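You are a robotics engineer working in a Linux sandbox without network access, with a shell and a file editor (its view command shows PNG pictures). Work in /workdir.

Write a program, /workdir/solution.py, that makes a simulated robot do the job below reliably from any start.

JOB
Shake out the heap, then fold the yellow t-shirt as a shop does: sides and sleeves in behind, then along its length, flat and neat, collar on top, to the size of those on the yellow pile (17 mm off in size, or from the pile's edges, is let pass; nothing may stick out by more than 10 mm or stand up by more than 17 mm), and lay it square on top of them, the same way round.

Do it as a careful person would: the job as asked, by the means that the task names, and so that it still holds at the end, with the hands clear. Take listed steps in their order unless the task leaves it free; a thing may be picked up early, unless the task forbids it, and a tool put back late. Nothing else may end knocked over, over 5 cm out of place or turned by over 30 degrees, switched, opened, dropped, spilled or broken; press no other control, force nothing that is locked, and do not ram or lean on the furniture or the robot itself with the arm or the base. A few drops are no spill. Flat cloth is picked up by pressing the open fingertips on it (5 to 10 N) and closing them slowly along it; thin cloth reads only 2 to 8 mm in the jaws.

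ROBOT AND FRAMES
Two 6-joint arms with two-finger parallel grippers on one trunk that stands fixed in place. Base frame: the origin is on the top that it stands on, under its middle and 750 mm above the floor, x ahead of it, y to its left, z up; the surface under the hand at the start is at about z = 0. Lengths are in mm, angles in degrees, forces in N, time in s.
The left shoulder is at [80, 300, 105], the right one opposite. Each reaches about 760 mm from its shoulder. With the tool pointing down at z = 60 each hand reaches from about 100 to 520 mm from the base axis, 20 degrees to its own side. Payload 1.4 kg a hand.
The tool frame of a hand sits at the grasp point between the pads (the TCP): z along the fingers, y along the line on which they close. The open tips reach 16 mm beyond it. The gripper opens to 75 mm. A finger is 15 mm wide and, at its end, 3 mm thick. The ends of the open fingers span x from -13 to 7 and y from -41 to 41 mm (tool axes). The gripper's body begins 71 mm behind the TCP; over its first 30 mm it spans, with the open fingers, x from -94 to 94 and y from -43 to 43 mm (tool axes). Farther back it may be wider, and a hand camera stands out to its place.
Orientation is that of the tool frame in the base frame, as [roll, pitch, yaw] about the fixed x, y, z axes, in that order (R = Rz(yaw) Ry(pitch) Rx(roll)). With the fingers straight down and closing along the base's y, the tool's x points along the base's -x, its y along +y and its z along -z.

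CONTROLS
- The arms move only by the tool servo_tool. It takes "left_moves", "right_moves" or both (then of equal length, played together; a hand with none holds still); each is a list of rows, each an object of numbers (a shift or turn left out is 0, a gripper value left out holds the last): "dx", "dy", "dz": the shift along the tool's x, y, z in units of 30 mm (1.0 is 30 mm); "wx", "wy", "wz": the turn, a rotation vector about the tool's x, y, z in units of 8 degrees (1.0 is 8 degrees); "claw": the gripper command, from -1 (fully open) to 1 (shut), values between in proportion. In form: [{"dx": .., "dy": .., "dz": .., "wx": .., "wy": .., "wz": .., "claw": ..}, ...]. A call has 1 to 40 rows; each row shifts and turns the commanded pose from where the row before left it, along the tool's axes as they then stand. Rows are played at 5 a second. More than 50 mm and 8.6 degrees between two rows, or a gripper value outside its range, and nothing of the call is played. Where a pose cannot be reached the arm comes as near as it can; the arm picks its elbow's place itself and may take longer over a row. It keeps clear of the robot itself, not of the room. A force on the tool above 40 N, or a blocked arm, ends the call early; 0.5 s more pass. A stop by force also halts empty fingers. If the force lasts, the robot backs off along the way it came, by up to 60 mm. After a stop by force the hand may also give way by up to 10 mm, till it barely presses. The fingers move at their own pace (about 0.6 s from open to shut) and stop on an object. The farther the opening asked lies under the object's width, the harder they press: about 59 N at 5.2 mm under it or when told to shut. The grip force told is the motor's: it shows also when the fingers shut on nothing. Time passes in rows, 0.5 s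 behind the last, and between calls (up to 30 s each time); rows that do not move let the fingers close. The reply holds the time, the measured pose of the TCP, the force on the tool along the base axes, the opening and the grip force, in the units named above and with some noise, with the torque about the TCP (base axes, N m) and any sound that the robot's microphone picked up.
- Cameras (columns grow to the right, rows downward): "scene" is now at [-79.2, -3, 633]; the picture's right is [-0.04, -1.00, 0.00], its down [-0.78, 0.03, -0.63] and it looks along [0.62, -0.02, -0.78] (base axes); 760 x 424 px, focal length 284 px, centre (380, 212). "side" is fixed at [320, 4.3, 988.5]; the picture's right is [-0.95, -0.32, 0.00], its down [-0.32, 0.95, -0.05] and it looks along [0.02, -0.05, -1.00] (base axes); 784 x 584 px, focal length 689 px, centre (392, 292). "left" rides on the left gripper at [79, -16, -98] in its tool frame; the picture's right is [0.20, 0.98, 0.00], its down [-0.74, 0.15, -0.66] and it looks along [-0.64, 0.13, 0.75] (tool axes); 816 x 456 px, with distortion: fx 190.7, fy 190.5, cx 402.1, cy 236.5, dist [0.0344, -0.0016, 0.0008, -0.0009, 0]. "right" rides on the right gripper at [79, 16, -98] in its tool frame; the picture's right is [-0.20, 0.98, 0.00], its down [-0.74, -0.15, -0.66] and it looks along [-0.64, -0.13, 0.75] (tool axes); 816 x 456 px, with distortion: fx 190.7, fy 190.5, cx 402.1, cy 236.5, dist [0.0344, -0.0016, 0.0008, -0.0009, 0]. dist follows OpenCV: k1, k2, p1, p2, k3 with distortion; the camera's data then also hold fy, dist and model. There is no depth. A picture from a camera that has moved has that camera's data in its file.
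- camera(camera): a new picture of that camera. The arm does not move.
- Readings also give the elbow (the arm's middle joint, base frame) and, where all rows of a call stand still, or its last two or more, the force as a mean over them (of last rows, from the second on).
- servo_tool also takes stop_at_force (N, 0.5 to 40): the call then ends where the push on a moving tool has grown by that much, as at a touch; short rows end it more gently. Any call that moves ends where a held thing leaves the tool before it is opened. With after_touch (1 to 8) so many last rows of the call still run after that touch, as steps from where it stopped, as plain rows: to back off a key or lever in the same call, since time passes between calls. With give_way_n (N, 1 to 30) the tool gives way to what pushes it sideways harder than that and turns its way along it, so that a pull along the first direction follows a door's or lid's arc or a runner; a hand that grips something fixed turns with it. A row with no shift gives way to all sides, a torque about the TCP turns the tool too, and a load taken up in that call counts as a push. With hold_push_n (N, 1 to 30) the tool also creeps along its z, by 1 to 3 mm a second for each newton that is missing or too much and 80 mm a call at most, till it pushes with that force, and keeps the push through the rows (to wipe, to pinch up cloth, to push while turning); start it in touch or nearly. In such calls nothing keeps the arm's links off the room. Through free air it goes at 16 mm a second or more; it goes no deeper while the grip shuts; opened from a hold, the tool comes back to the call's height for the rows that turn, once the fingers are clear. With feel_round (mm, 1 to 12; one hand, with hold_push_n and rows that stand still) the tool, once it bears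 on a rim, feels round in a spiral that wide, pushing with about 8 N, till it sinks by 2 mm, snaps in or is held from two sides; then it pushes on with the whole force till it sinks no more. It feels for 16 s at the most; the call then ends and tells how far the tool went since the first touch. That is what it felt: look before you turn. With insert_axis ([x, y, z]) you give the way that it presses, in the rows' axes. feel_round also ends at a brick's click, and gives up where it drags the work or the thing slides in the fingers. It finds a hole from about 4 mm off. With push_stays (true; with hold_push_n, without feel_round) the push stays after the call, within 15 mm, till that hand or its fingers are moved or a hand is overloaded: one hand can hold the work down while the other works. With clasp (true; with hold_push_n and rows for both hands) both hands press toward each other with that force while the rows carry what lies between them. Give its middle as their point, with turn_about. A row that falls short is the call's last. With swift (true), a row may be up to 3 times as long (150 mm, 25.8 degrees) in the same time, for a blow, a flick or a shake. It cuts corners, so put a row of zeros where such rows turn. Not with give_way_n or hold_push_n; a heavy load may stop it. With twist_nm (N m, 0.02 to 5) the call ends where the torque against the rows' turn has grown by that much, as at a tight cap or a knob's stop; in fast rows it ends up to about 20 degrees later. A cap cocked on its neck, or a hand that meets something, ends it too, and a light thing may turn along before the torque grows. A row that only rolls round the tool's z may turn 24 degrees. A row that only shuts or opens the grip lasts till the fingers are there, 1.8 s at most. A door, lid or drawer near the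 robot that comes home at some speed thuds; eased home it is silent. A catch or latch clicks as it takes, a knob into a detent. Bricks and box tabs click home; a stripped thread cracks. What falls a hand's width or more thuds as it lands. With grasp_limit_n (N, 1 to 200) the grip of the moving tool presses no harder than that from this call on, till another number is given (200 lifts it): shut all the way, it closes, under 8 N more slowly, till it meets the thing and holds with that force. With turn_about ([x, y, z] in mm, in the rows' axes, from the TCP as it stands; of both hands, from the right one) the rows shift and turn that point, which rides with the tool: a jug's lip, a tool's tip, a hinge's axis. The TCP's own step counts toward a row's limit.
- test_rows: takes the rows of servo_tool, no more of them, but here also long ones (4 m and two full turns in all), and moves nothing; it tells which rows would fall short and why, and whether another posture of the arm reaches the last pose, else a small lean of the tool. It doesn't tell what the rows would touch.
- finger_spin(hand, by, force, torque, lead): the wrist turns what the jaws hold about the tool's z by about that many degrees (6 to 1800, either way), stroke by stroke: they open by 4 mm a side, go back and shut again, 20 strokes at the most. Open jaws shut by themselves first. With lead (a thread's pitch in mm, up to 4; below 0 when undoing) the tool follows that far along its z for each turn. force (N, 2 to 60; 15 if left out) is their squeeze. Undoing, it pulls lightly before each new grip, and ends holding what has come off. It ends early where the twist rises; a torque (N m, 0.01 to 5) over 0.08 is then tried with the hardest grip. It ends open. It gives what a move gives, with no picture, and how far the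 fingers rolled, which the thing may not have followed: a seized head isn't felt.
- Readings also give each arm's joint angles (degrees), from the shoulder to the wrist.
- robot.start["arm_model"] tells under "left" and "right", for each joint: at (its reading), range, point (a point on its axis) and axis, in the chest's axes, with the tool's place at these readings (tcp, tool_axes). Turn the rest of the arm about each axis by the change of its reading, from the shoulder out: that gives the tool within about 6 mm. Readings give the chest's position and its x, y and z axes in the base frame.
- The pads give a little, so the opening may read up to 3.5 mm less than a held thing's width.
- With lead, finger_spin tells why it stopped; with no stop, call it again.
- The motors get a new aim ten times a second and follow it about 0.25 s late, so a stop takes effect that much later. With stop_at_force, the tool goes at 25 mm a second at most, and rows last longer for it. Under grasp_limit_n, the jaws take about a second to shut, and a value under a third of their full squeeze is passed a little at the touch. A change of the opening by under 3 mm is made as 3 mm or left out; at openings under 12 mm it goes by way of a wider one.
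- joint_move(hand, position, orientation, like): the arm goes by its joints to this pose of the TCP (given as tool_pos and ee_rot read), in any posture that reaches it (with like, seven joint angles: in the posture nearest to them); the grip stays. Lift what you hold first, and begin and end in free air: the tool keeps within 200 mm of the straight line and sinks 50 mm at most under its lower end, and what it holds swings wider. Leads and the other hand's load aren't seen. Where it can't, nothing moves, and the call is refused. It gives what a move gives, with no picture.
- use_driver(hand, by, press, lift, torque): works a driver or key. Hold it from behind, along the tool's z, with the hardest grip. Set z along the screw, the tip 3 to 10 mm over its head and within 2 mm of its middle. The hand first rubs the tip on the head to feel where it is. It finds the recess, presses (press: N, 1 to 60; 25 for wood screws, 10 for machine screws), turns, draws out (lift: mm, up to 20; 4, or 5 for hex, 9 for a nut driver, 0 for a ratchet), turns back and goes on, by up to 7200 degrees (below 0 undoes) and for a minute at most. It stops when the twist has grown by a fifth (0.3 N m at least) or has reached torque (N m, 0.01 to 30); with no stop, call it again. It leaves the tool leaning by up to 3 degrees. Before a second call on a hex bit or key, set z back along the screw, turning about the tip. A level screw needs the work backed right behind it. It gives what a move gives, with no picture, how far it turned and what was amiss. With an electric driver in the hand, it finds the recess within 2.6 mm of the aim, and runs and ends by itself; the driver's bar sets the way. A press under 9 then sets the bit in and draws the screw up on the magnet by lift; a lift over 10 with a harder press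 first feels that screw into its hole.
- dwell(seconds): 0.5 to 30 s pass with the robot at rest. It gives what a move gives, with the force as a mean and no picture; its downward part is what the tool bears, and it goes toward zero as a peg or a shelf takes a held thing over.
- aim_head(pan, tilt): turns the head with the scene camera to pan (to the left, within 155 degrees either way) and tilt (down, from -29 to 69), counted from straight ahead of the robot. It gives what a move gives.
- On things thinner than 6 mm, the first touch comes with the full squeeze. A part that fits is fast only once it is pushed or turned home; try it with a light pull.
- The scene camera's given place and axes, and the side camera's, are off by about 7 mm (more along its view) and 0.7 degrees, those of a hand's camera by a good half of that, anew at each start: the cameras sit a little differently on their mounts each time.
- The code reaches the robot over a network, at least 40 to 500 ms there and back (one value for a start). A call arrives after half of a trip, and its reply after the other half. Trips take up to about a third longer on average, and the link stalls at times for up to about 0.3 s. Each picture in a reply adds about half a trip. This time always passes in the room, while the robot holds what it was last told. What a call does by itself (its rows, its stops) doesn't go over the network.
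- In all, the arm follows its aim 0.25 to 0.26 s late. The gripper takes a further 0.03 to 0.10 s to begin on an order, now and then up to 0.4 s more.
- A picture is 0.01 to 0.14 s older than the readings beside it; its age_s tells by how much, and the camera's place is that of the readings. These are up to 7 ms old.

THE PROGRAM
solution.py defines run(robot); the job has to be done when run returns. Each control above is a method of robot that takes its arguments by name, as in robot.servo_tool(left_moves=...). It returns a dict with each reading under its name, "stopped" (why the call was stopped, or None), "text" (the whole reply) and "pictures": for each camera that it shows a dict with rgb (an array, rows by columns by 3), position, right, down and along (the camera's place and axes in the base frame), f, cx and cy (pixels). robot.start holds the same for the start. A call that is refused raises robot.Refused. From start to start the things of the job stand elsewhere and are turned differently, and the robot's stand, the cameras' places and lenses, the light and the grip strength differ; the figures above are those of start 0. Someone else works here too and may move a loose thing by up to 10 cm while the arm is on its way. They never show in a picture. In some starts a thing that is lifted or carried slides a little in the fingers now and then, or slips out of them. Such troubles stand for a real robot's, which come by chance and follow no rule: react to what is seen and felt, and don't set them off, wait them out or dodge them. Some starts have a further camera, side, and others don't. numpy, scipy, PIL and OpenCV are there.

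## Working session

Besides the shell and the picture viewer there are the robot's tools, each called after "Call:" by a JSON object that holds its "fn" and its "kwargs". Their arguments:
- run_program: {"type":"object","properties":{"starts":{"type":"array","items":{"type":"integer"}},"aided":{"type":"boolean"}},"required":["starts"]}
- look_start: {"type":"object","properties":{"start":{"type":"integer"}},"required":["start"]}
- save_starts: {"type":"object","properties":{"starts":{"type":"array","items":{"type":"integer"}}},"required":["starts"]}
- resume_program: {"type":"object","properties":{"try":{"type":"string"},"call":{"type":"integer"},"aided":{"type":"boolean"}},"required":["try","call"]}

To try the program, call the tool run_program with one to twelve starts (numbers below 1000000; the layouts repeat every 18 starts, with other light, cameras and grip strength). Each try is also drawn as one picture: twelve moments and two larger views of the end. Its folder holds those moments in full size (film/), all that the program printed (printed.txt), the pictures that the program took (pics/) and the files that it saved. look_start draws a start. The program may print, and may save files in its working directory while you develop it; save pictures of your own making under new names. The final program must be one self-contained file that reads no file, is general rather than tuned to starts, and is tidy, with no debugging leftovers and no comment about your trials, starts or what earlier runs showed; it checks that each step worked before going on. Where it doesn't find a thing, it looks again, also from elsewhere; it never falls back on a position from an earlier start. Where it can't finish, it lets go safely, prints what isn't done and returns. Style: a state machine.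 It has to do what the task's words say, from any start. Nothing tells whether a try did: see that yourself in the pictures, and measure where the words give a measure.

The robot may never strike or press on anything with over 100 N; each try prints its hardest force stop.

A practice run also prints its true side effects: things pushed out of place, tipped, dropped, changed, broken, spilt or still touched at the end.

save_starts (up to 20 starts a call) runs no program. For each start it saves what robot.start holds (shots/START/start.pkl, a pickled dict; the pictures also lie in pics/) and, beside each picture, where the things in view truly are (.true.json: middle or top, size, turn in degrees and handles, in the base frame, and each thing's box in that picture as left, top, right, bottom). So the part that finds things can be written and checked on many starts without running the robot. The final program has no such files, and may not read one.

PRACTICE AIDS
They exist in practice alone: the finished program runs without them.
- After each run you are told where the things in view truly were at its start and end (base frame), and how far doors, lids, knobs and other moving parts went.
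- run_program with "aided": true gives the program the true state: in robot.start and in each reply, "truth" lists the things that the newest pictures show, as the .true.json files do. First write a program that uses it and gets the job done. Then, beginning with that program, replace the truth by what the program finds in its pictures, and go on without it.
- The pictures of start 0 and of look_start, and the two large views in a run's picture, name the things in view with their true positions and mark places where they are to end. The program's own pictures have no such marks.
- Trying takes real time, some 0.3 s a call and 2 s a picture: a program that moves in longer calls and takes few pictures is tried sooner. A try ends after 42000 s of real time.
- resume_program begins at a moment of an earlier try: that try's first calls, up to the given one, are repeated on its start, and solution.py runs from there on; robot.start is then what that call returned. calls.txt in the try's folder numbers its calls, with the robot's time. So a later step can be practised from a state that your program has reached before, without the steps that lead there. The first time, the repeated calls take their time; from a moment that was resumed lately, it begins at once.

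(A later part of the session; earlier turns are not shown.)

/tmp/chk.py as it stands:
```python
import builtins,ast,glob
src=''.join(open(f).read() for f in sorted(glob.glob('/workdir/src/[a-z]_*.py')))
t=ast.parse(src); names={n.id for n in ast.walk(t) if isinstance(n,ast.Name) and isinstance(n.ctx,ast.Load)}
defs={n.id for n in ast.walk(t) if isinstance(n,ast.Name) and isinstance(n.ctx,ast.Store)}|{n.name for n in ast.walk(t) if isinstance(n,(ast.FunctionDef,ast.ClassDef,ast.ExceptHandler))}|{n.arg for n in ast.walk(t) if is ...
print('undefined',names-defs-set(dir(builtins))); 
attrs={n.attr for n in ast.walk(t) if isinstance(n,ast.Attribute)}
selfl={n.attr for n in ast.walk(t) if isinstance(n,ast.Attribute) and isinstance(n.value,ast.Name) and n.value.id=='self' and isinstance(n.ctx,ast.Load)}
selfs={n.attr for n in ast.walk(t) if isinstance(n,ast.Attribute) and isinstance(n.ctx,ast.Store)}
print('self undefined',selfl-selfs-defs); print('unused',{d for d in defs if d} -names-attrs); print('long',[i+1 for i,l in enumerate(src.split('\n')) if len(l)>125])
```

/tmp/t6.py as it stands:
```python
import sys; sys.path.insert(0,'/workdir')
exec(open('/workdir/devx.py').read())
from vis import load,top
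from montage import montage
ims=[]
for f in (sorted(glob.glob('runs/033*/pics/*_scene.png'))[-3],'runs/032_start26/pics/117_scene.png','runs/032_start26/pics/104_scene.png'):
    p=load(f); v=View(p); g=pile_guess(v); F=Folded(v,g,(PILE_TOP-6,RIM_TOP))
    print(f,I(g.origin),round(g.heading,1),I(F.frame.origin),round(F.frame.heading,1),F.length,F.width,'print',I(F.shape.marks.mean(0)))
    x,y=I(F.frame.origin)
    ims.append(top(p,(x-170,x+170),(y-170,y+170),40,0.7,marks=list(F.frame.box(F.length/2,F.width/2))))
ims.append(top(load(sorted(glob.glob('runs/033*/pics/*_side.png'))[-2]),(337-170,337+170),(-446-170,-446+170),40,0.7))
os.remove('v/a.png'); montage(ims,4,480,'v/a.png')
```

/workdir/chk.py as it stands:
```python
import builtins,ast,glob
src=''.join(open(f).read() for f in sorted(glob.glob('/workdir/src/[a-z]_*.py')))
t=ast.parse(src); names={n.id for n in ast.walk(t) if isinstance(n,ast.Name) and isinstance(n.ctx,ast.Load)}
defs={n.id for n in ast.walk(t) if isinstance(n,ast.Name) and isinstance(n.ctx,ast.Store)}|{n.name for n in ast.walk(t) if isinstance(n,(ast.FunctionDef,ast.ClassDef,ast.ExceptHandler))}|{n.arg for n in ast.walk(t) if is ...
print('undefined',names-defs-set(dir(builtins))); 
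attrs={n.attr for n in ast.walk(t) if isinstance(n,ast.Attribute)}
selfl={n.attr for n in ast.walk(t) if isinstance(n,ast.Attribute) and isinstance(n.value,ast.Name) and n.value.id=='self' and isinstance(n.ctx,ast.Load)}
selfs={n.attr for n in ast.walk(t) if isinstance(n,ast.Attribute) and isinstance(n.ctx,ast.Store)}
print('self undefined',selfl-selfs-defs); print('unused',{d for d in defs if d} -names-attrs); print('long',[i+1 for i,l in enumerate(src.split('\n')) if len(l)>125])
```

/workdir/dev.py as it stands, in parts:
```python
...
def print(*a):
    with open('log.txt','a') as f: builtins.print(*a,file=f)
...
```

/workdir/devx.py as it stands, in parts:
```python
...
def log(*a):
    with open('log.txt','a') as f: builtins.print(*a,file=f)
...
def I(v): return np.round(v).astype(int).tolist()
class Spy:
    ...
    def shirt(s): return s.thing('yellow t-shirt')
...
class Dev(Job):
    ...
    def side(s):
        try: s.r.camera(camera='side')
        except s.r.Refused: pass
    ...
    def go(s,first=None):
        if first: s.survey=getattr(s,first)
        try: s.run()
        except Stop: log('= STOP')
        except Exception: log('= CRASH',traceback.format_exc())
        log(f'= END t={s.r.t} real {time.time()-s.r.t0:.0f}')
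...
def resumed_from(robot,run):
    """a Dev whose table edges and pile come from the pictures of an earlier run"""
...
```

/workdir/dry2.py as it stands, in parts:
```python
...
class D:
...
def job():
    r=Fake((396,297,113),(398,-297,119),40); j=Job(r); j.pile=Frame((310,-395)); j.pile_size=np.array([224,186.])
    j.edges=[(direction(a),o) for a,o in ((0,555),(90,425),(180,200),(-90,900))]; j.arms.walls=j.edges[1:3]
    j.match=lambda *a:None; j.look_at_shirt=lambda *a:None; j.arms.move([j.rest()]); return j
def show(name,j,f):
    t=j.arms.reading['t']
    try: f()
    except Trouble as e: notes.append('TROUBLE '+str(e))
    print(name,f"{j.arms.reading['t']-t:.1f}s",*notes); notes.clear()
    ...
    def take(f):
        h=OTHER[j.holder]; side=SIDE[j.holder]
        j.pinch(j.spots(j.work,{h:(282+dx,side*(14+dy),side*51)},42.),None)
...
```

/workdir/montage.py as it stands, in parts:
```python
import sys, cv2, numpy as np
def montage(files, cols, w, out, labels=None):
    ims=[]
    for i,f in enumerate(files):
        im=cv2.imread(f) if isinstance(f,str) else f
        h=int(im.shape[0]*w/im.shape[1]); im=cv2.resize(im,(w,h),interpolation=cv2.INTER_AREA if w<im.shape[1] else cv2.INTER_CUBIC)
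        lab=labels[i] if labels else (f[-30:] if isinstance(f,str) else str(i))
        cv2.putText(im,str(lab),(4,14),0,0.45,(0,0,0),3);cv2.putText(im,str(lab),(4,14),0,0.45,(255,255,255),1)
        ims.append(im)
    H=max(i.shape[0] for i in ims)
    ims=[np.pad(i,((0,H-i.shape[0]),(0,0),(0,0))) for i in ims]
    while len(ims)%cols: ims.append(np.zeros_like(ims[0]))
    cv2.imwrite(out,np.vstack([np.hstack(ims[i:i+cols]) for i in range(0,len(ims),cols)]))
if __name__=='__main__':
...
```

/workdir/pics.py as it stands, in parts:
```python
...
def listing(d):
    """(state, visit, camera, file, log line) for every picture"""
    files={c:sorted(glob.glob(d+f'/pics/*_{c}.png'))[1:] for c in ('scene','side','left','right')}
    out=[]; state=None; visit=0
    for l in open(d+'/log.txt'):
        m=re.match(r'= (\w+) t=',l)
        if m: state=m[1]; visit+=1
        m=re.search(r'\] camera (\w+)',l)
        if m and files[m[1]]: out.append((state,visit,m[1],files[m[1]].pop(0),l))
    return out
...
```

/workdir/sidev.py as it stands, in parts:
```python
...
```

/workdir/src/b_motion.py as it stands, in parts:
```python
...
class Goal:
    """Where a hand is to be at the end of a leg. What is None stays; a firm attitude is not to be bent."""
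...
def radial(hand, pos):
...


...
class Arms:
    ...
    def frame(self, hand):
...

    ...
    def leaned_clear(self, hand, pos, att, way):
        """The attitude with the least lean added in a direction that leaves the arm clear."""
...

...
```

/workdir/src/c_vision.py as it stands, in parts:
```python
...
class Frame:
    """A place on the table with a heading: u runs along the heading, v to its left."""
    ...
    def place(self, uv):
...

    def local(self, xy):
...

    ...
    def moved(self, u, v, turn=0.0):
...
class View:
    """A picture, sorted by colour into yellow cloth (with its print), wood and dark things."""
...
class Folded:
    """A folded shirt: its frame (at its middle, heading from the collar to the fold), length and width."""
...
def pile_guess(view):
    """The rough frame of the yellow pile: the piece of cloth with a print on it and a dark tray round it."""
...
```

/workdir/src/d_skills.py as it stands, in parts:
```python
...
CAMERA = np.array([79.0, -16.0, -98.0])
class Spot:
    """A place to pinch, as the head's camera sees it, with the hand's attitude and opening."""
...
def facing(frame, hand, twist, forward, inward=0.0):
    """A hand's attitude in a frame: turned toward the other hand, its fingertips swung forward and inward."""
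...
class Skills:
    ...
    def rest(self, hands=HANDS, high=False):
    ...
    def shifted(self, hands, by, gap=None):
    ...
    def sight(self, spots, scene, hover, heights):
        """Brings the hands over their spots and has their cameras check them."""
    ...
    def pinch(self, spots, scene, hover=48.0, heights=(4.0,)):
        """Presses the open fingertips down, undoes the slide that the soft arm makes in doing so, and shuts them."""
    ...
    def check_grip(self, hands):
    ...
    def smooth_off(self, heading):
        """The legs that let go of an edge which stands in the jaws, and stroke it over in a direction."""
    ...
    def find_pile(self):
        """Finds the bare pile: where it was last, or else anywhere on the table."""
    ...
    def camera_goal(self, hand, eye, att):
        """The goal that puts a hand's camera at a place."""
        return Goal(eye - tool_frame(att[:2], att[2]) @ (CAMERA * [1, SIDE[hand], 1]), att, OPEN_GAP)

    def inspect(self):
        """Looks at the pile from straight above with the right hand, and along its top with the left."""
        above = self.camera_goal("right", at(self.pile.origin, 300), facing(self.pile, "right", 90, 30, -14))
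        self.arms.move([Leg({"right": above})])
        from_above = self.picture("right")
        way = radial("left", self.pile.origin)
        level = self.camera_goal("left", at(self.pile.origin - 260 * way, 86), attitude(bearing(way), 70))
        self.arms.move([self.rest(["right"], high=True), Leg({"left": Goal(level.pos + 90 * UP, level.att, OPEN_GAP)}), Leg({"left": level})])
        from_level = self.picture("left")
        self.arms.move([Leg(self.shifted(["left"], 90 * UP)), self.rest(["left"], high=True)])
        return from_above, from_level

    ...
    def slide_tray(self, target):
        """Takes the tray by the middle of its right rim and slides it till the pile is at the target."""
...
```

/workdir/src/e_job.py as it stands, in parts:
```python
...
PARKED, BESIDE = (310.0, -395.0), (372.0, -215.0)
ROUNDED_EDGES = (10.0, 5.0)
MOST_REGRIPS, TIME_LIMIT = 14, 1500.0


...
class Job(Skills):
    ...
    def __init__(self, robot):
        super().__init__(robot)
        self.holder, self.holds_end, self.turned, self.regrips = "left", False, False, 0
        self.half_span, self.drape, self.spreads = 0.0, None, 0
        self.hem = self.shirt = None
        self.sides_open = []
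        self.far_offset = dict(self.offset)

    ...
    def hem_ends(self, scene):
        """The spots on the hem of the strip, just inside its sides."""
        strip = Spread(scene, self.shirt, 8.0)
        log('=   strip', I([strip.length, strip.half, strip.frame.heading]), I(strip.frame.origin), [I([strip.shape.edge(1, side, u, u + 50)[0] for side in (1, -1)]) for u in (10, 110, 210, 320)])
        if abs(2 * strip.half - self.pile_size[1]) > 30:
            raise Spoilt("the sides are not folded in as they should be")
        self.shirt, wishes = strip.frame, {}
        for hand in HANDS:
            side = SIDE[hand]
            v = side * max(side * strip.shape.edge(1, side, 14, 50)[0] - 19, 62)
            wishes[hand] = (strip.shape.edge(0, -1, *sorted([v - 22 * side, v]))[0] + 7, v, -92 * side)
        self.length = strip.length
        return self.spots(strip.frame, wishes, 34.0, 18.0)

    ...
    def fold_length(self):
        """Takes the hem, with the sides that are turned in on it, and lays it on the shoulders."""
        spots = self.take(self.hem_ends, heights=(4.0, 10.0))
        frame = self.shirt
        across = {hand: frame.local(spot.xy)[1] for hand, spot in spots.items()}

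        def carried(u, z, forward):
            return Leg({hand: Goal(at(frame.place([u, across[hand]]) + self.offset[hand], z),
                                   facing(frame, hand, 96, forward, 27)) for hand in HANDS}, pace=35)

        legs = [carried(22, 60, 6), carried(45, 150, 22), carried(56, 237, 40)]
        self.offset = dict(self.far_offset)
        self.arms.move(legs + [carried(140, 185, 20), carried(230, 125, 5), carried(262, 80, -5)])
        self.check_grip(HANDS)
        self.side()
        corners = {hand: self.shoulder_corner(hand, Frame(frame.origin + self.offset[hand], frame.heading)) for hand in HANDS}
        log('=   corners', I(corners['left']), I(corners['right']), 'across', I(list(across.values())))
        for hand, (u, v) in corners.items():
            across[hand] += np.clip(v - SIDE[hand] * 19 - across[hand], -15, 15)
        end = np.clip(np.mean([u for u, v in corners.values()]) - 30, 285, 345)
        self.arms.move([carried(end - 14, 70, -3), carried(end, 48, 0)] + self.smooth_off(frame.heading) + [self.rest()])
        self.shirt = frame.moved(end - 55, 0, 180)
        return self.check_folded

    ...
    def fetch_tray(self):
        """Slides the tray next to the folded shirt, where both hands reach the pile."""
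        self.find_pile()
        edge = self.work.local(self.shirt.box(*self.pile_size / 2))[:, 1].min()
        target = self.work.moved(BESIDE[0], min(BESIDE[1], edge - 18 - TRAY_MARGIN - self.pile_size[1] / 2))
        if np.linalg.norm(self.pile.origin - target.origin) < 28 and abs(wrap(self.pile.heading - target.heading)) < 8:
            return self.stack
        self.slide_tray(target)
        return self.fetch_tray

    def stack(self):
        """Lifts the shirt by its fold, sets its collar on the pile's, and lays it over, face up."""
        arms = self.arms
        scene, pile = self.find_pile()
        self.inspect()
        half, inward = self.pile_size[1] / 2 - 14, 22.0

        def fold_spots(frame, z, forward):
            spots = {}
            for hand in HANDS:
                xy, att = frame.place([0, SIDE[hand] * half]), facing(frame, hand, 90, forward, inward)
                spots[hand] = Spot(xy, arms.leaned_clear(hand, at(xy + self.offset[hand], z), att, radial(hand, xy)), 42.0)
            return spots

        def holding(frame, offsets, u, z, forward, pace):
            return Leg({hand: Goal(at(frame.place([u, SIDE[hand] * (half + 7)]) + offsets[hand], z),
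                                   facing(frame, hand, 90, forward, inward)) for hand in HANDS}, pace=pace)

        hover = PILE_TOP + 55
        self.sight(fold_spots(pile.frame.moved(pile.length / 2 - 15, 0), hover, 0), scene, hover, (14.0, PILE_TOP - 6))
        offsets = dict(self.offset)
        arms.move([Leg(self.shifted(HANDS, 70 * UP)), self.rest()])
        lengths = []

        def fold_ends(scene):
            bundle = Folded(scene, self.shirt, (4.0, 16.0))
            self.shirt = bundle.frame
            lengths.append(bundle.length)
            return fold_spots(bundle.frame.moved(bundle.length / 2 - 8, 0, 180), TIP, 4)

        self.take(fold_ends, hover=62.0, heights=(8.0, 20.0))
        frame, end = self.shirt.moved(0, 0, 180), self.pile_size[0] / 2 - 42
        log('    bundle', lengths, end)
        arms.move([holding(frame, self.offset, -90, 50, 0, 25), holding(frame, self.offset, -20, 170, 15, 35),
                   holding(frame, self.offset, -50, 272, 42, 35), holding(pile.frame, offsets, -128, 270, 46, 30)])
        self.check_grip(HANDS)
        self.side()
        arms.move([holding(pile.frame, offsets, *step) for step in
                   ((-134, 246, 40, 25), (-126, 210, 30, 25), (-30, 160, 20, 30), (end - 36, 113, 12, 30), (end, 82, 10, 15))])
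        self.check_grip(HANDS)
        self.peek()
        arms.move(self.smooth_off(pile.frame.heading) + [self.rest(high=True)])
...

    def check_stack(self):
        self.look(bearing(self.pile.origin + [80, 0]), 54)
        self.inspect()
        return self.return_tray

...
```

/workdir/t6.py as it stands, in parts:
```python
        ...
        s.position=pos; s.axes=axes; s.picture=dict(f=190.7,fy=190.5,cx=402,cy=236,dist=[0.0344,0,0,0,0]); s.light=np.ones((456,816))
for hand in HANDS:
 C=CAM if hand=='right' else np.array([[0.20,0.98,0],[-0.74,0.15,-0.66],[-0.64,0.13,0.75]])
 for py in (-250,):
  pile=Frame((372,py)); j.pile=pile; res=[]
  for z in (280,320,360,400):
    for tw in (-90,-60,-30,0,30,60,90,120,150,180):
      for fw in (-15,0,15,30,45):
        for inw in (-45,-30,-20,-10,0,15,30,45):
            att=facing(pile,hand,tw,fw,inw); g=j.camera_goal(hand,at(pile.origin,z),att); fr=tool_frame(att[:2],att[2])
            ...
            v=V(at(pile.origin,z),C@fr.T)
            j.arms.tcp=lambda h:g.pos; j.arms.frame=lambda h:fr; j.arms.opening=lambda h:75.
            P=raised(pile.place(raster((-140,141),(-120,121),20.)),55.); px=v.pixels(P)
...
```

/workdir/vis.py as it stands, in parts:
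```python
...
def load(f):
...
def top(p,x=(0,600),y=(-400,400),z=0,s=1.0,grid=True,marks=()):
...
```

```bash
cd /workdir && sed -i 's/for hand in HANDS:/for hand in ["right"]:/; s/lambda h:75./lambda h:0./; s/for z in (280,320,360,400)/for z in (300,340,380)/; s/for tw in (-90,-60,-30,0,30,60,90,120,150,180)/for tw in (-105,-90,-75,-60,75,90,105,120)/; s/for fw in (-15,0,15,30,45)/for fw in (15,22,30,37,45,52)/; s/for inw in (-45,-30,-20,-10,0,15,30,45)/for inw in range(-40,41,5)/; s/for py in (-250,)/for py in (-215,-285)/; s/r\[1\]>0/r[1]>20/' t6.py && python t6.py | sed 's/np.float64//g'
```

```text
right
-215
1857
((0.03), 46, 0.0, 380, -90, 30, 15)
((0.04), 35, 0.0, 380, -90, 22, 15)
((0.05), 23, 0.0, 380, -75, 30, 25)
((0.06), 28, 0.0, 380, -105, 30, 10)
((0.07), 49, 0.0, 380, -105, 37, 10)
((0.08), 23, 0.0, 380, -60, 22, 35)
((0.1), 51, 0.0, 380, -75, 22, 25)
((0.1), 60, 0.0, 380, -75, 30, 30)
((0.11), 77, 0.0, 380, -90, 30, 20)
((0.12), 67, 0.0, 380, -90, 22, 20)
right
-285
1950
((0.03), 46, 0.0, 380, -90, 30, 15)
((0.05), 23, 0.0, 380, -75, 30, 25)
((0.06), 28, 0.0, 380, -105, 30, 10)
((0.07), 49, 0.0, 380, -105, 37, 10)
((0.1), 45, 0.0, 380, 105, 30, -20)
((0.1), 60, 0.0, 380, -75, 30, 30)
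((0.11), 77, 0.0, 380, -90, 30, 20)
((0.13), 36, 0.4, 380, -105, 22, 15)
((0.14), 50, 0.0, 340, -90, 22, 20)
((0.14), 53, 0.0, 340, -90, 30, 20)
```

```bash
cd /workdir && python - <<'EOF'
p='src/e_job.py'; s=open(p).read()
def rep(a,b,n=1):
    global s
    assert s.count(a)==n,(a,s.count(a))
    s=s.replace(a,b)
rep("corners.values()]) - 30, 285, 345)","corners.values()]) - 24, 285, 345)")
rep("""        self.length = strip.length
""","")
rep("frame.place([u, SIDE[hand] * (half + 7)]) + offsets[hand]","frame.place([u, across[hand]]) + offsets[hand]")
rep("""        lengths = []

""","""
""")
rep("""            lengths.append(bundle.length)
""","""            self.bundle_size = np.array([bundle.length, bundle.width])
""")
rep("""        log('    bundle', lengths, end)
""","""        grips = {hand: frame.local(arms.tcp(hand)[:2] - self.offset[hand]) for hand in HANDS}
        across = {hand: grips[hand][1] + 2 * SIDE[hand] for hand in HANDS}
        log('=   grips', I(grips['left']), I(grips['right']), I(self.bundle_size), 'end', I(end))
""")
rep("half, inward = self.pile_size[1] / 2 - 14, 22.0","half, inward = self.pile_size[1] / 2 - 19, 22.0")
rep("self.pile_size[0] / 2 - 42","self.pile_size[0] / 2 - 49")
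open(p,'w').write(s)
p='src/d_skills.py'; s=open(p).read()
rep("""        above = self.camera_goal("right", at(self.pile.origin, 300), facing(self.pile, "right", 90, 30, -14))
""","""        above = self.camera_goal("right", at(self.pile.origin, 390), facing(self.pile, "right", -90, 30, 13))
""")
rep("(CAMERA * [1, SIDE[hand], 1]), att, OPEN_GAP)","(CAMERA * [1, SIDE[hand], 1]), att, 20.0)")
rep("level.att, OPEN_GAP)","level.att, 20.0)")
open(p,'w').write(s)
EOF
python chk.py; cat > solution.py <<'EOF'
exec(open('/workdir/devx.py').read())
@guarded
def run(robot):
    j=resumed_from(robot,'046_start139'); j.half_span=145; j.limit=420; j.max_troubles=1; j.stop_at='return_tray'; j.go('spread')
EOF
sed -n 58,63p runs/046_start139/calls.txt | cut -c1-150
```

```text
undefined {'I', 'log'}
self undefined {'peek'}
unused {'optimize', 'Job', 'run', 'room_on_table', '_'}
long [799, 811, 885, 892, 1097, 1126, 1169, 1201, 1212, 1267]
58 100.9 s servo_tool
59 102.2 s aim_head
60 102.3 s camera
61 110.8 s servo_tool
62 111.0 s camera
63 112.3 s aim_head
```

Call:
{"fn": "resume_program", "kwargs": {"try": "046_start139", "call": 60, "aided": true}}

```text
start 139: the program ran to its end; ended at 255 s after 80 calls; force stops 0; side effects: rs tray was pushed out of place; picture: runs/049_start139/film.png
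truly, at the start (base frame, mm): yellow t-shirt middle [319.0, -73.0, 33.0], its own corners (two of the hem, then the upper outer ends) [[336.0, -55.0, 1.0], [323.0, -105.0, 2.0], [345.0, -160.0, 1.0], [274.0, -20.0, 1.0]], the middle of its top edge [319.0, -99.0, 69.0], 18% lying open; folded yellow t-shirt middle [309.0, -438.0, 35.0], turned 102.0 degrees; folded yellow t-shirt middle [305.0, -438.0, 14.0], turned 100.0 degrees; stock tray middle [308.0, -435.0, 11.0], turned 101.0 degrees
truly, at the end (base frame, mm): yellow t-shirt middle [387.0, -261.0, 60.0], its own corners (two of the hem, then the upper outer ends) [[299.0, -352.0, 44.0], [329.0, -206.0, 56.0], [313.0, -279.0, 65.0], [338.0, -305.0, 58.0]], the middle of its top edge [271.0, -254.0, 34.0], 28% lying open; folded yellow t-shirt middle [390.0, -253.0, 35.0], turned 90.0 degrees; folded yellow t-shirt middle [389.0, -247.0, 14.0], turned 88.0 degrees; stock tray middle [390.0, -249.0, 11.0], turned 89.0 degrees
```

```bash
cd /workdir && cat runs/049_start139/log.txt | cut -c1-230; python sidev.py 049_start139
```

```text
edges [(-1, 544.1640509859649), (89, 432.3174967559065), (179, 186.63271592232954), (-91, 895.2251271719219)] pile [303, -421] 10 [217.5 182.2]
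= spread t=0 #0
 #1 [50s t=112.4]    | l40 [139,146,93] e[-191,-174,-137] a[21,2,4] F[-1,1,-2] g23.5/0 | r40 [140,-144,91] e[-190,176,-139] a[26,-2,-4] F[0,-1,-3] g24.4/0
 #2 [51s t=114.8]    | l8 [330,324,231] e[0,4,1] a[21,2,4] F[-1,-2,-1] g23.5/0 | r8 [331,-322,230] e[1,-2,0] a[26,-2,-4] F[-4,0,-4] g24.4/0
= check_spread t=114.8 #2
 #3 [52s t=] camera side  [[135,-154,4],[133,153,9],[466,250,9],[470,-142,1]] n[554,9,2] open 0.96 top 20.0
 #4 [52s t=116.3] aim_head  
 #5 [53s t=] camera scene  [[135,-154,4],[133,153,9],[466,250,9],[470,-142,1]] n[554,9,2] open 0.96 top 20.0
=   spread [432, 158, 244, 196, 1] [127, 12]
= fold_side t=116.3 #5
 #6 [53s t=] camera scene  [[135,-154,4],[133,153,9],[466,250,9],[470,-142,1]] n[554,9,2] open 0.96 top 20.0
 #7 [56s t=120.6]    | l14 [432,249,52] e[1,4,4] a[5,0,1] F[4,-1,1] g29.6/0 | r14 [159,163,50] e[4,-1,2] a[-5,1,-15] F[-2,-9,-2] g30.4/0
 #8 [56s t=] camera left 
    match left [431, 245] offset [9, -3]
 #9 [57s t=] camera right 
    match right [156, 164] offset [4, -6]
 #10 [64s t=122.9]    | l6 [442,246,17] e[2,4,13] a[5,0,1] F[2,0,6] g29.6/0 | r6 [162,159,22] e[1,1,22] a[-5,1,-15] F[3,2,12] g30.4/0
 #11 [77s t=125.0]    | l3 [442,239,18] e[4,1,17] a[5,0,1] F[0,0,7] g2.0/56 | r3 [160,157,22] e[1,0,22] a[-5,1,-15] F[2,-1,7] g2.3/54
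 #12 [100s t=128.6]    | l14 [444,-17,33] e[1,2,5] a[18,7,1] F[-2,2,1] g2.0/55 | r14 [159,39,30] e[4,-1,2] a[-4,24,-15] F[1,1,2] g2.3/55
 #13 [116s t=132.7]    | l16 [329,323,230] e[-1,3,0] a[26,2,4] F[-3,0,-3] g22.3/0 | r16 [330,-321,230] e[0,-1,0] a[26,-2,-4] F[-2,0,-2] g22.0/0
= fold_side t=132.7 #13
 #14 [117s t=] camera scene  [[128,-147,4],[134,33,17],[470,-23,13],[463,-139,1]] n[549,13,2] open 0.73 top 42.0
 #15 [119s t=136.8]    | l14 [171,-135,54] e[3,1,6] a[-5,-1,16] F[-1,-1,0] g28.4/0 | r14 [441,-174,50] e[1,-1,2] a[10,0,1] F[-3,-1,1] g31.0/0
 #16 [120s t=] camera right 
    match right [435, -167] offset [9, -12]
 #17 [121s t=] camera left 
    match left [159, -132] offset [0, -26]
 #18 [130s t=139.4]    | l7 [163,-157,24] e[4,1,23] a[-5,-1,16] F[1,1,6] g28.4/1 | r7 [447,-180,19] e[3,0,16] a[10,0,1] F[2,0,8] g31.0/0
 #19 [149s t=141.6]    | l3 [160,-156,24] e[4,2,21] a[-5,-1,16] F[0,3,5] g2.3/55 | r3 [449,-175,19] e[7,4,18] a[10,0,1] F[1,1,6] g2.0/54
 #20 [174s t=144.7]    | l11 [158,-54,31] e[6,-2,3] a[-5,-19,16] F[-1,1,0] g2.0/55 | r11 [445,-11,32] e[3,-1,4] a[22,-9,1] F[1,2,2] g2.0/55
 #21 [189s t=148.6]    | l15 [328,323,232] e[-2,3,2] a[26,2,4] F[-3,-1,-3] g21.5/0 | r15 [332,-322,229] e[2,-2,-1] a[26,-2,-4] F[0,1,-2] g22.0/0
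= fold_length t=148.6 #21
 #22 [190s t=] camera side  [[125,-38,14],[132,25,11],[465,-22,9],[453,-42,21]] n[545,4,2] open 0.52 top 40.0
 #23 [190s t=] camera scene  [[125,-38,14],[132,25,11],[465,-22,9],[453,-42,21]] n[545,4,2] open 0.52 top 40.0
=   strip [430, 88, 1] [116, 12] [[85, -87], [89, -87], [89, -89], [87, -92]]
 #24 [194s t=153.2]    | l16 [123,61,51] e[3,1,3] a[4,-15,-75] F[-1,-1,3] g33.6/0 | r16 [135,-68,48] e[5,0,0] a[-14,37,111] F[0,2,3] g33.9/0
 #25 [194s t=] camera left 
    match left [119, 78] offset [3, -21]
 #26 [195s t=] camera right 
    match right [121, -56] offset [3, 4]
 #27 [201s t=155.4]    | l5 [124,57,27] e[2,0,15] a[4,-15,-75] F[0,0,14] g33.6/0 | r5 [131,-42,20] e[7,9,10] a[-13,42,111] F[2,0,6] g33.9/0
 #28 [217s t=157.8]    | l4 [126,56,27] e[6,-1,10] a[4,-15,-75] F[0,2,8] g2.9/34 | r4 [126,-47,21] e[9,14,12] a[-13,42,111] F[1,1,2] g2.6/50
 #29 [259s t=163.5]    | l24 [388,78,83] e[2,0,3] a[-9,-24,-95] F[-2,1,0] g2.3/55 | r24 [389,-67,82] e[2,-2,2] a[-1,30,97] F[-3,-1,-1] g2.3/48
 #30 [260s t=] camera side  [[387,-57,70],[376,38,78],[414,-25,10],[403,-45,21]] n[494,4,2] open 0.31 top 82.0
 #31 [262s t=] camera left 
 #32 [264s t=] camera right 
=   corners [380, 88] [383, -87] across [66, -68]
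 #33 [280s t=169.2]    | l22 [330,322,232] e[0,2,2] a[26,2,4] F[-3,-1,-4] g22.3/0 | r22 [332,-321,228] e[2,-1,-2] a[26,-2,-4] F[2,1,4] g21.8/0
= check_folded t=169.2 #33
 #34 [281s t=] camera side  [[490,-68,13],[470,38,7],[416,-25,9],[408,-45,15]] n[495,4,2] open 0.28 top 38.0
 #35 [281s t=] camera scene  [[490,-68,13],[470,38,7],[416,-25,9],[408,-45,15]] n[495,4,2] open 0.28 top 38.0
=   bundle [208, 188, 181] [384, 5] pile [217, 182]
= fetch_tray t=169.2 #35
 #36 [282s t=171.2]    | l5 [267,323,400] e[-3,3,0] a[62,6,5] F[0,0,2] g22.3/0 | r5 [270,-323,397] e[0,-3,-3] a[62,-6,-5] F[2,2,-3] g21.8/0
 #37 [283s t=172.9] aim_head  
 #38 [284s t=] camera scene  [[490,-68,13],[470,38,7],[416,-25,9],[408,-45,15]] n[495,4,2] open 0.28 top 38.0
 #39 [286s t=176.2]    | r12 [335,-554,66] e[0,0,0] a[9,18,11] F[-5,6,-2] g21.8/0
 #40 [287s t=] camera right 
 #41 [288s t=177.8]    | r4 [337,-556,28] e[1,0,2] a[9,18,11] F[1,-2,2] g21.8/0
 #42 [289s t=179.1]    | r2 [337,-555,23] e[2,-5,-2] a[9,18,11] F[3,-5,1] g3.8/23
 #43 [294s t=182.1]    | r12 [393,-364,22] e[12,-13,-4] a[0,16,0] F[-2,0,-2] g4.9/29
 #44 [296s t=183.7]    | r5 [381,-373,147] e[0,-2,-3] a[10,16,0] F[-5,2,-4] g15.9/0
= fetch_tray t=183.7 #44
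 #45 [297s t=185.7]    | l7 [267,323,401] e[-3,3,1] a[62,6,5] F[0,0,0] g22.3/0 | r7 [269,-324,398] e[-1,-4,-2] a[62,-6,-5] F[0,0,-4] g15.9/0
 #46 [298s t=187.1] aim_head  
 #47 [298s t=] camera scene  [[490,-68,13],[470,38,7],[416,-25,9],[408,-45,15]] n[495,4,2] open 0.28 top 38.0
= stack t=187.1 #47
 #48 [299s t=188.2]    | l1 [267,323,401] e[-3,3,1] a[62,6,5] F[0,1,1] g22.3/0 | r1 [268,-324,399] e[-2,-4,-1] a[62,-6,-5] F[0,0,-2] g15.9/0
 #49 [300s t=189.3] aim_head  
 #50 [300s t=] camera scene  [[490,-68,13],[470,38,7],[416,-25,9],[408,-45,15]] n[495,4,2] open 0.28 top 38.0
 #51 [302s t=192.6]    | r12 [422,-300,283] e[0,-3,0] a[30,14,-89] F[-4,1,-4] g19.1/0
 #52 [303s t=] camera right 
 #53 [307s t=198.6]    | l25 [325,-112,132] e[1,1,6] a[33,-56,-59] F[1,0,3] g19.4/0 | r25 [269,-322,398] e[-1,-2,-2] a[62,-6,-5] F[0,0,-1] g19.1/0
 #54 [308s t=] camera left 
 #55 [310s t=202.2]    | l13 [267,323,400] e[-3,3,0] a[57,5,5] F[0,0,3] g19.4/0
 #56 [312s t=205.7]    | l14 [486,-168,108] e[3,3,7] a[20,-44,-89] F[-6,6,-2] g42.3/0 | r14 [486,-326,102] e[0,-1,1] a[4,22,91] F[-4,1,-1] g42.0/0
 #57 [313s t=] camera left 
    match left [474, -168] offset [14, -21]
 #58 [314s t=] camera right 
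    match right [477, -312] offset [12, -12]
 #59 [316s t=209.6]    | l14 [328,322,231] e[-2,2,1] a[26,2,4] F[0,-2,-2] g42.3/0 | r14 [330,-322,229] e[0,-2,-1] a[26,-2,-4] F[1,1,2] g42.0/0
 #60 [317s t=211.0] aim_head  
 #61 [318s t=] camera scene  [[490,-68,13],[470,38,7],[416,-25,9],[408,-45,15]] n[495,4,2] open 0.28 top 38.0
 #62 [321s t=215.4]    | l15 [304,60,67] e[2,1,5] a[4,-22,-90] F[1,-1,1] g42.3/0 | r15 [304,-82,62] e[3,-2,0] a[8,25,90] F[-1,-1,-2] g42.0/0
 #63 [321s t=] camera left 
    match left [289, 76] offset [8, -6]
 #64 [322s t=] camera right 
    match right [288, -68] offset [10, 0]
 #65 [340s t=218.2]    | l8 [305,65,27] e[9,-5,20] a[4,-22,-90] F[-2,0,10] g42.3/0 | r8 [308,-63,22] e[9,5,15] a[4,22,90] F[-2,0,8] g41.8/0
 #66 [522s t=225.4]    | l4 [303,65,30] e[16,-11,17] a[4,-22,-90] F[0,0,4] g6.4/37 | r4 [310,-61,24] e[20,12,16] a[4,22,90] F[0,0,5] g7.0/29
=   grips [-89, 67] [-85, -65] [208, 187] end 60
 #67 [732s t=231.4]    | l25 [265,-195,271] e[-1,3,1] a[51,-33,-89] F[1,0,0] g6.1/35 | r25 [266,-326,266] e[-2,-1,-4] a[41,24,67] F[1,2,1] g6.7/27
 #68 [737s t=] camera side  [[305,-353,84],[310,-231,84],[272,-295,106],[305,-310,127]] n[259,-280,48] open 0.1 top 278.0
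 #69 [912s t=235.3]    | l15 [451,-194,93] e[-2,0,11] a[25,-39,-89] F[-1,-2,2] g6.1/34 | r15 [452,-321,83] e[-3,-1,1] a[0,23,91] F[-3,0,0] g6.7/26
 #70 [918s t=] camera side  [[299,-352,45],[330,-205,57],[314,-278,65],[338,-306,58]] n[270,-254,34] open 0.25 top 98.0
 #71 [928s t=] camera scene  [[299,-352,45],[330,-205,57],[314,-278,65],[338,-306,58]] n[270,-254,34] open 0.25 top 98.0
 #72 [991s t=240.3]    | l20 [269,323,401] e[-1,3,1] a[62,6,5] F[0,-2,-4] g22.0/0 | r20 [269,-323,398] e[-1,-3,-2] a[62,-6,-5] F[0,1,-1] g21.8/0
= check_stack t=240.3 #72
 #73 [992s t=] camera side  [[299,-352,44],[329,-206,56],[313,-279,65],[338,-305,58]] n[271,-254,34] open 0.28 top 82.0
 #74 [993s t=242.0] aim_head  
 #75 [993s t=] camera scene  [[299,-352,44],[329,-206,56],[313,-279,65],[338,-305,58]] n[271,-254,34] open 0.28 top 82.0
 #76 [996s t=245.2]    | r12 [421,-301,282] e[-2,-5,-1] a[30,14,-89] F[-3,2,-4] g21.8/0
 #77 [997s t=] camera right 
 #78 [1001s t=251.1]    | l25 [326,-111,133] e[2,2,6] a[33,-56,-59] F[0,0,2] g19.1/0 | r25 [268,-323,397] e[-2,-3,-3] a[62,-6,-5] F[0,0,0] g21.8/0
 #79 [1002s t=] camera left 
 #80 [1005s t=254.7]    | l13 [266,323,401] e[-4,3,1] a[57,5,5] F[-1,-2,2] g19.1/0
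= return_tray t=254.7 #80
= STOP
= END t=254.7 real 1005
```

View /workdir/v/a.png

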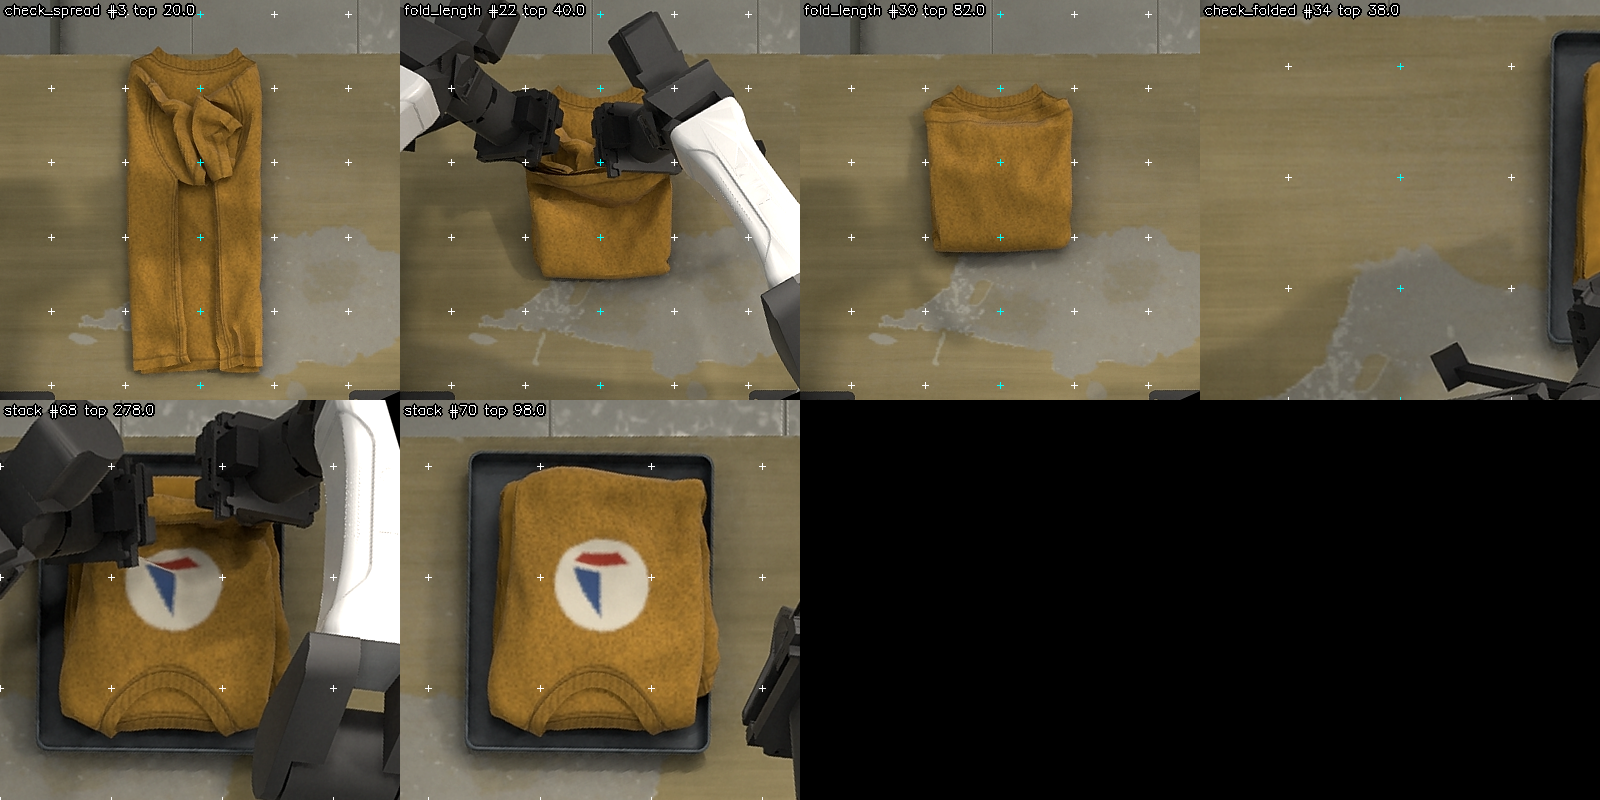

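```bash
cd /workdir && python - <<'EOF'
s=open('pics.py').read()
s=s.replace("files={c:sorted(glob.glob(d+f'/pics/*_{c}.png'))[1:] for c in ('scene','side','left','right')}",
"txt=open(d+'/log.txt').read()\n    files={c:sorted(glob.glob(d+f'/pics/*_{c}.png')) for c in ('scene','side','left','right')}\n    files={c:f[max(len(f)-txt.count('] camera '+c),0):] for c,f in files.items()}")
open('pics.py','w').write(s)
from pics import *
L=listing('runs/049_start139')
ims=[top(load([e for e in L if e[2]=='side'][0][3]),(80,620),(-290,290),8,1.2)]
ims=[cv2.copyMakeBorder(ims[0],0,6,0,333,cv2.BORDER_CONSTANT)]
H=[e for e in L if e[0] in('stack','check_stack') and e[2] in('left','right')]
F=[e for e in L if e[0]=='fold_length' and e[2] in('left','right')]
ims+=[cv2.imread(e[3]) for e in (F[-1],H[0],H[1],H[-2],H[-1])]
montage(ims,2,700,'v/a.png',['']*6)
EOF
```

```text
(no output)
```

View /workdir/v/a.png

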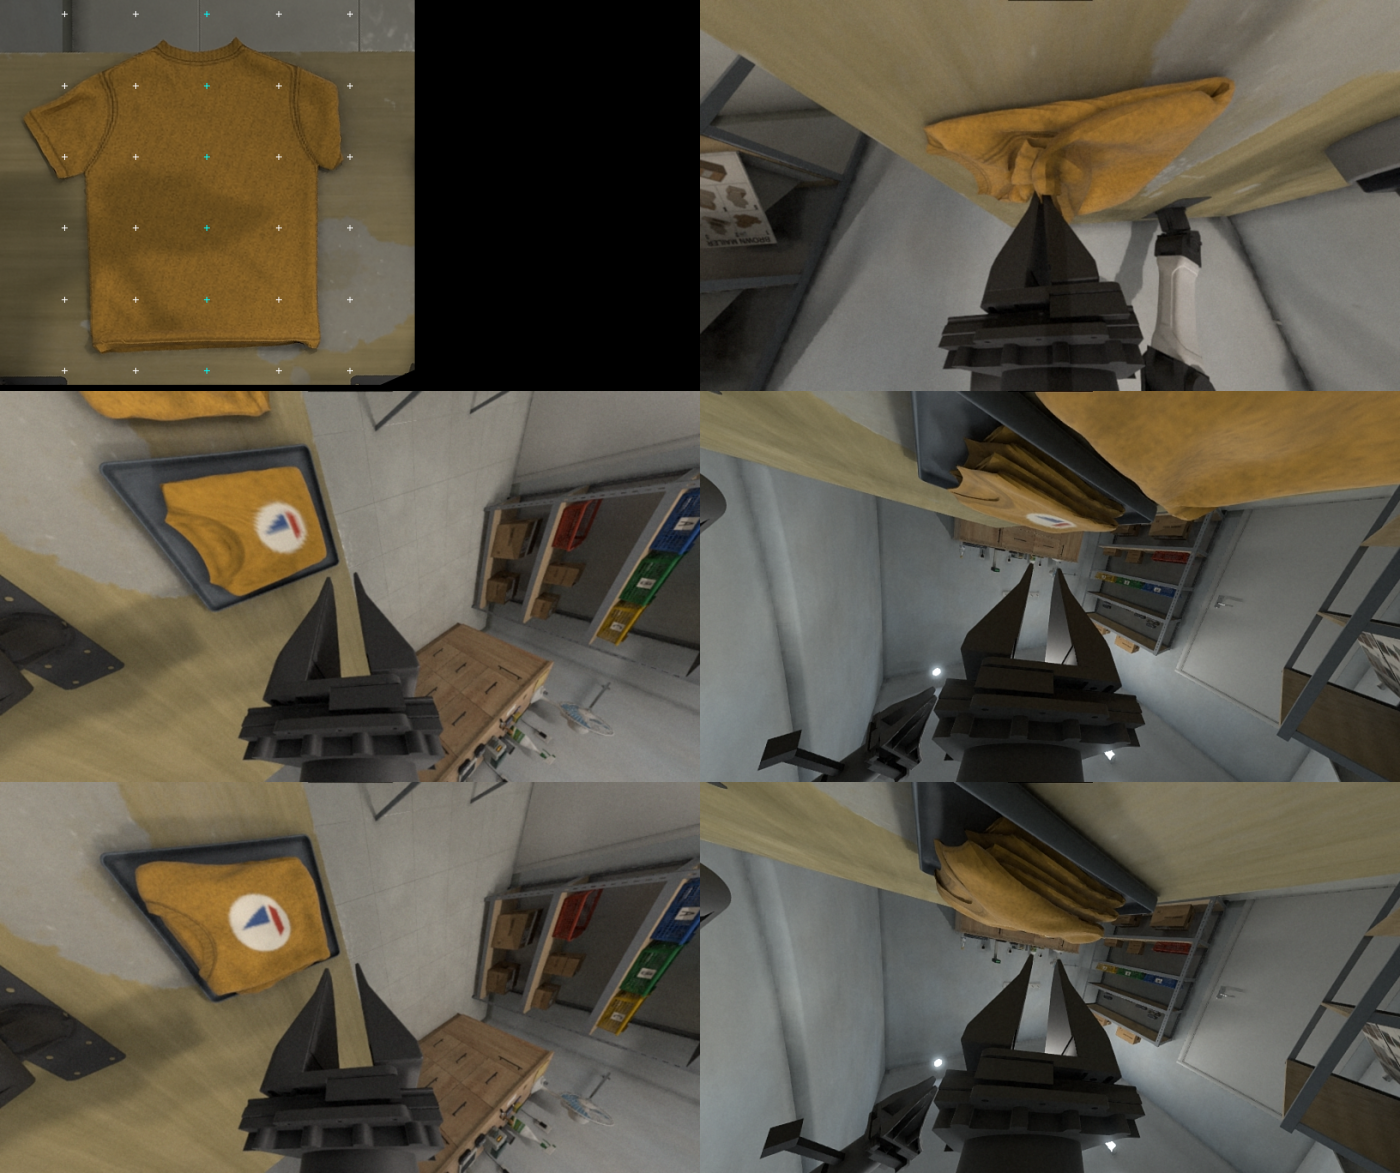

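```bash
cd /workdir && python - <<'EOF'
p='src/e_job.py'; s=open(p).read()
def rep(a,b,n=1):
    global s
    assert s.count(a)==n,(a,s.count(a))
    s=s.replace(a,b)
rep("corners.values()]) - 24, 285, 345)","corners.values()]) - 28, 285, 370)")
rep("""            return self.stack
        self.slide_tray(target)""","""            return self.sight_pile
        self.slide_tray(target)""")
a=s.index("    def stack(self):"); b=s.index("    def check_stack(self):")
s=s[:a]+'''    def fold_spots(self, frame, half, z):
        """The spots on the two sides of a frame's origin at which the fingers close across a fold."""
        spots = {}
        for hand in HANDS:
            xy, att = frame.place([0, SIDE[hand] * half]), facing(frame, hand, 90, 4, FOLD_LEAN)
            spots[hand] = Spot(xy, self.arms.leaned_clear(hand, at(xy + self.offset[hand], z), att, radial(hand, xy)), 42.0)
        return spots

    def sight_pile(self):
        """Has each hand's camera find the bare pile, from where that hand will let go of the shirt."""
        scene, pile = self.find_pile()
        self.inspect()
        hover = PILE_TOP + 55
        spots = self.fold_spots(pile.frame.moved(pile.length / 2 - 15, 0), pile.width / 2 - 14, hover)
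        self.sight(spots, scene, hover, (14.0, PILE_TOP - 6))
        self.pile_offset = dict(self.offset)
        self.arms.move([Leg(self.shifted(HANDS, 70 * UP)), self.rest()])
        return self.stack

    def fold_ends(self, scene):
        bundle = Folded(scene, self.shirt, (4.0, 16.0))
        self.shirt = bundle.frame
        return self.fold_spots(bundle.frame.moved(bundle.length / 2 - 8, 0, 180), bundle.width / 2 - 14, TIP)

    def stack(self):
        """Lifts the shirt by its fold, sets its collar on the pile's, and lays it over, face up."""
        arms = self.arms
        self.take(self.fold_ends, hover=62.0, heights=(8.0, 20.0))
        frame, half = self.shirt.moved(0, 0, 180), self.pile_size[0] / 2
        across = {hand: frame.local(arms.tcp(hand)[:2] - self.offset[hand])[1] + 2 * SIDE[hand] for hand in HANDS}
        log('=   across', I(list(across.values())))

        def holding(frame, offsets, u, z, forward, pace, v=0.0):
            return Leg({hand: Goal(at(frame.place([u, across[hand] + v]) + offsets[hand], z),
                                   facing(frame, hand, 90, forward, FOLD_LEAN)) for hand in HANDS}, pace=pace)

        lift = ((-90, 50, 0, 25), (-20, 170, 15, 35), (-50, 290, 46, 35))
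        approach = ((-half, 290, 50, 28, 45), (-half, 290, 50, 15, 15), (-half, 290, 50, 7))
        arms.move([holding(frame, self.offset, *step) for step in lift]
                  + [holding(self.pile, self.pile_offset, *step) for step in approach])
        self.check_grip(HANDS)
        for _ in range(4):
            self.side(); arms.move([Leg({"left": Goal()})])
        way_down = ((-half - 6, 246, 42, 22), (-half + 2, 210, 30, 22), (-22, 160, 20, 30), (half - 80, 113, 12, 30),
                    (half - 44, 82, 10, 15))
        arms.move([holding(self.pile, self.pile_offset, *step) for step in way_down])
        self.check_grip(HANDS)
        self.side()
        arms.move(self.smooth_off(self.pile.heading) + [self.rest(high=True)])
        return self.check_stack

'''+s[b:]
rep("ROUNDED_EDGES = (10.0, 5.0)\n","ROUNDED_EDGES = (10.0, 5.0)\nFOLD_LEAN = 22.0\n")
rep("self.far_offset = dict(self.offset)","self.far_offset, self.pile_offset = dict(self.offset), dict(self.offset)")
open(p,'w').write(s)
EOF
cat > t7.py <<'EOF'
exec(open('/workdir/dry2.py').read().split("if __name__")[0])
for py,half in ((-240,74),(-215,70),(-285,76)):
    j=job(); j.side=lambda:None; j.pile=Frame((385,py),1); j.pile_size=np.array([227,187.]); j.shirt=Frame((384,5),181)
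    j.take=lambda f,**k:j.pinch(j.fold_spots(j.shirt.moved(96,0,180),half,TIP),None,62.)
    mv=j.arms.move
    def move(legs,**k): mv(legs,**k); notes.append(str([I(j.arms.att[h]) for h in HANDS]))
    j.arms.move=move
    show('stack',j,j.stack)
EOF
python t7.py
cat > /tmp/pl.py <<'EOF'
import sys; sys.path.insert(0,'/workdir')
exec(open('/workdir/devx.py').read())
from pics import *
e=[e for e in listing('runs/049_start139') if e[0]=='stack' and e[2]=='scene'][0]
v=View(load(e[3])); f=Folded(v,pile_guess(v),(40,22)); print(f.frame.origin,f.frame.heading,f.length,f.width)
R=[]
for d in sorted(glob.glob('runs/04[3-6]_start*')):
    o=[]
    for e in listing(d):
        if e[0] in('park_tray','fetch_tray') and e[2]=='scene':
            v=View(load(e[3])); g=pile_guess(v)
            if g is None: continue
            f=Folded(v,g,(40,22)); o.append(I([f.length,f.width])); R.append([f.length,f.width,*f.frame.origin,f.frame.heading])
    print(d[5:],o[:5])
R=np.array(R); print(R.mean(0),R.std(0)); print(np.corrcoef(R.T)[:2].round(2).tolist())
EOF
python /tmp/pl.py | tail -42
```

```text
stack 23.8s [[4, -22, -89], [4, 22, 91]] [[4, -22, -89], [4, 22, 91]] [[4, -22, -89], [4, 22, 91]] [[53, -28, -89], [45, 23, 67]] [[53, -28, -89], [45, 23, 67]] [[53, -28, -89], [45, 23, 67]] [[53, -28, -89], [45, 23, 67]] [[53, -28, -89], [45, 23, 67]] [[20, -33, -89], [5, 22, 91]] [[57, 5, 5], [62, -6, -5]]
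stack 23.2s STRAIN 0.89 STRAIN 0.89 STRAIN 0.89 STRAIN 0.89 [[4, -22, -89], [4, 22, 91]] STRAIN 0.89 [[4, -22, -89], [4, 22, 91]] STRAIN 0.89 [[4, -22, -89], [4, 22, 91]] [[53, -26, -89], [45, 23, 115]] [[53, -26, -89], [45, 23, 115]] [[53, -26, -89], [45, 23, 115]] [[53, -26, -89], [45, 23, 115]] [[53, -26, -89], [45, 23, 115]] [[19, -31, -89], [15, 22, 99]] [[62, 6, 5], [62, -6, -5]]
stack 24.0s [[4, -22, -89], [4, 22, 91]] [[4, -22, -89], [4, 22, 91]] [[4, -22, -89], [4, 22, 91]] [[56, -35, -89], [78, 14, 91]] [[56, -35, -89], [78, 14, 91]] [[56, -35, -89], [78, 14, 91]] [[56, -35, -89], [78, 14, 91]] [[56, -35, -89], [78, 14, 91]] [[24, -40, -89], [10, 22, 91]] [[57, 5, 5], [62, -6, -5]]
[ 381.8 -242.5] 1.3019526725788555 217.96428571428572 176.67613636363637
043_start100 [[223, 171], [219, 184], [219, 184], [220, 184]]
043_start101 [[220, 175], [217, 187], [216, 188], [217, 188]]
043_start90 [[222, 187], [222, 187], [222, 186]]
043_start91 [[232, 188], [231, 189], [230, 189]]
043_start92 [[224, 179], [223, 178]]
043_start93 [[227, 175], [225, 183], [224, 183], [224, 184]]
043_start94 [[217, 185], [220, 183], [221, 182], [220, 182]]
043_start95 [[220, 180], [220, 183], [220, 182], [220, 183]]
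043_start96 [[220, 183], [217, 180]]
043_start97 [[225, 191], [220, 190], [223, 191]]
043_start98 [[225, 185], [226, 185]]
043_start99 [[229, 188]]
044_start108 [[222, 187], [224, 186]]
044_start109 [[224, 186]]
044_start110 [[230, 181]]
044_start111 [[224, 173], [221, 183]]
044_start112 [[214, 181], [217, 181]]
044_start113 [[217, 179], [214, 182]]
044_start115 [[223, 186]]
044_start117 [[220, 183]]
044_start120 [[229, 180], [226, 189]]
044_start122 [[218, 184], [217, 182]]
044_start123 [[221, 175], [220, 183]]
044_start125 [[216, 185], [220, 184]]
045_start110 []
046_start126 [[217, 182], [217, 182], [219, 185], [220, 179]]
046_start127 [[221, 182], [223, 182], [220, 179]]
046_start129 [[223, 173], [223, 183], [220, 184], [220, 183]]
046_start130 [[222, 189], [224, 186]]
046_start131 [[220, 182], [218, 184]]
046_start132 [[211, 180], [210, 180], [214, 176]]
046_start134 [[223, 187]]
046_start136 [[223, 175], [221, 185]]
046_start137 [[218, 170], [217, 183]]
046_start138 [[224, 178], [223, 186], [223, 185], [223, 185]]
046_start139 [[213, 182]]
046_start142 [[224, 195], [227, 196]]
[ 221.1  183.1  324.6 -351.5    2.1] [  4.1   4.7  29.  112.4  11.3]
[[1.0, 0.26, 0.02, -0.04, -0.39], [0.26, 1.0, -0.0, -0.73, 0.39]]
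```

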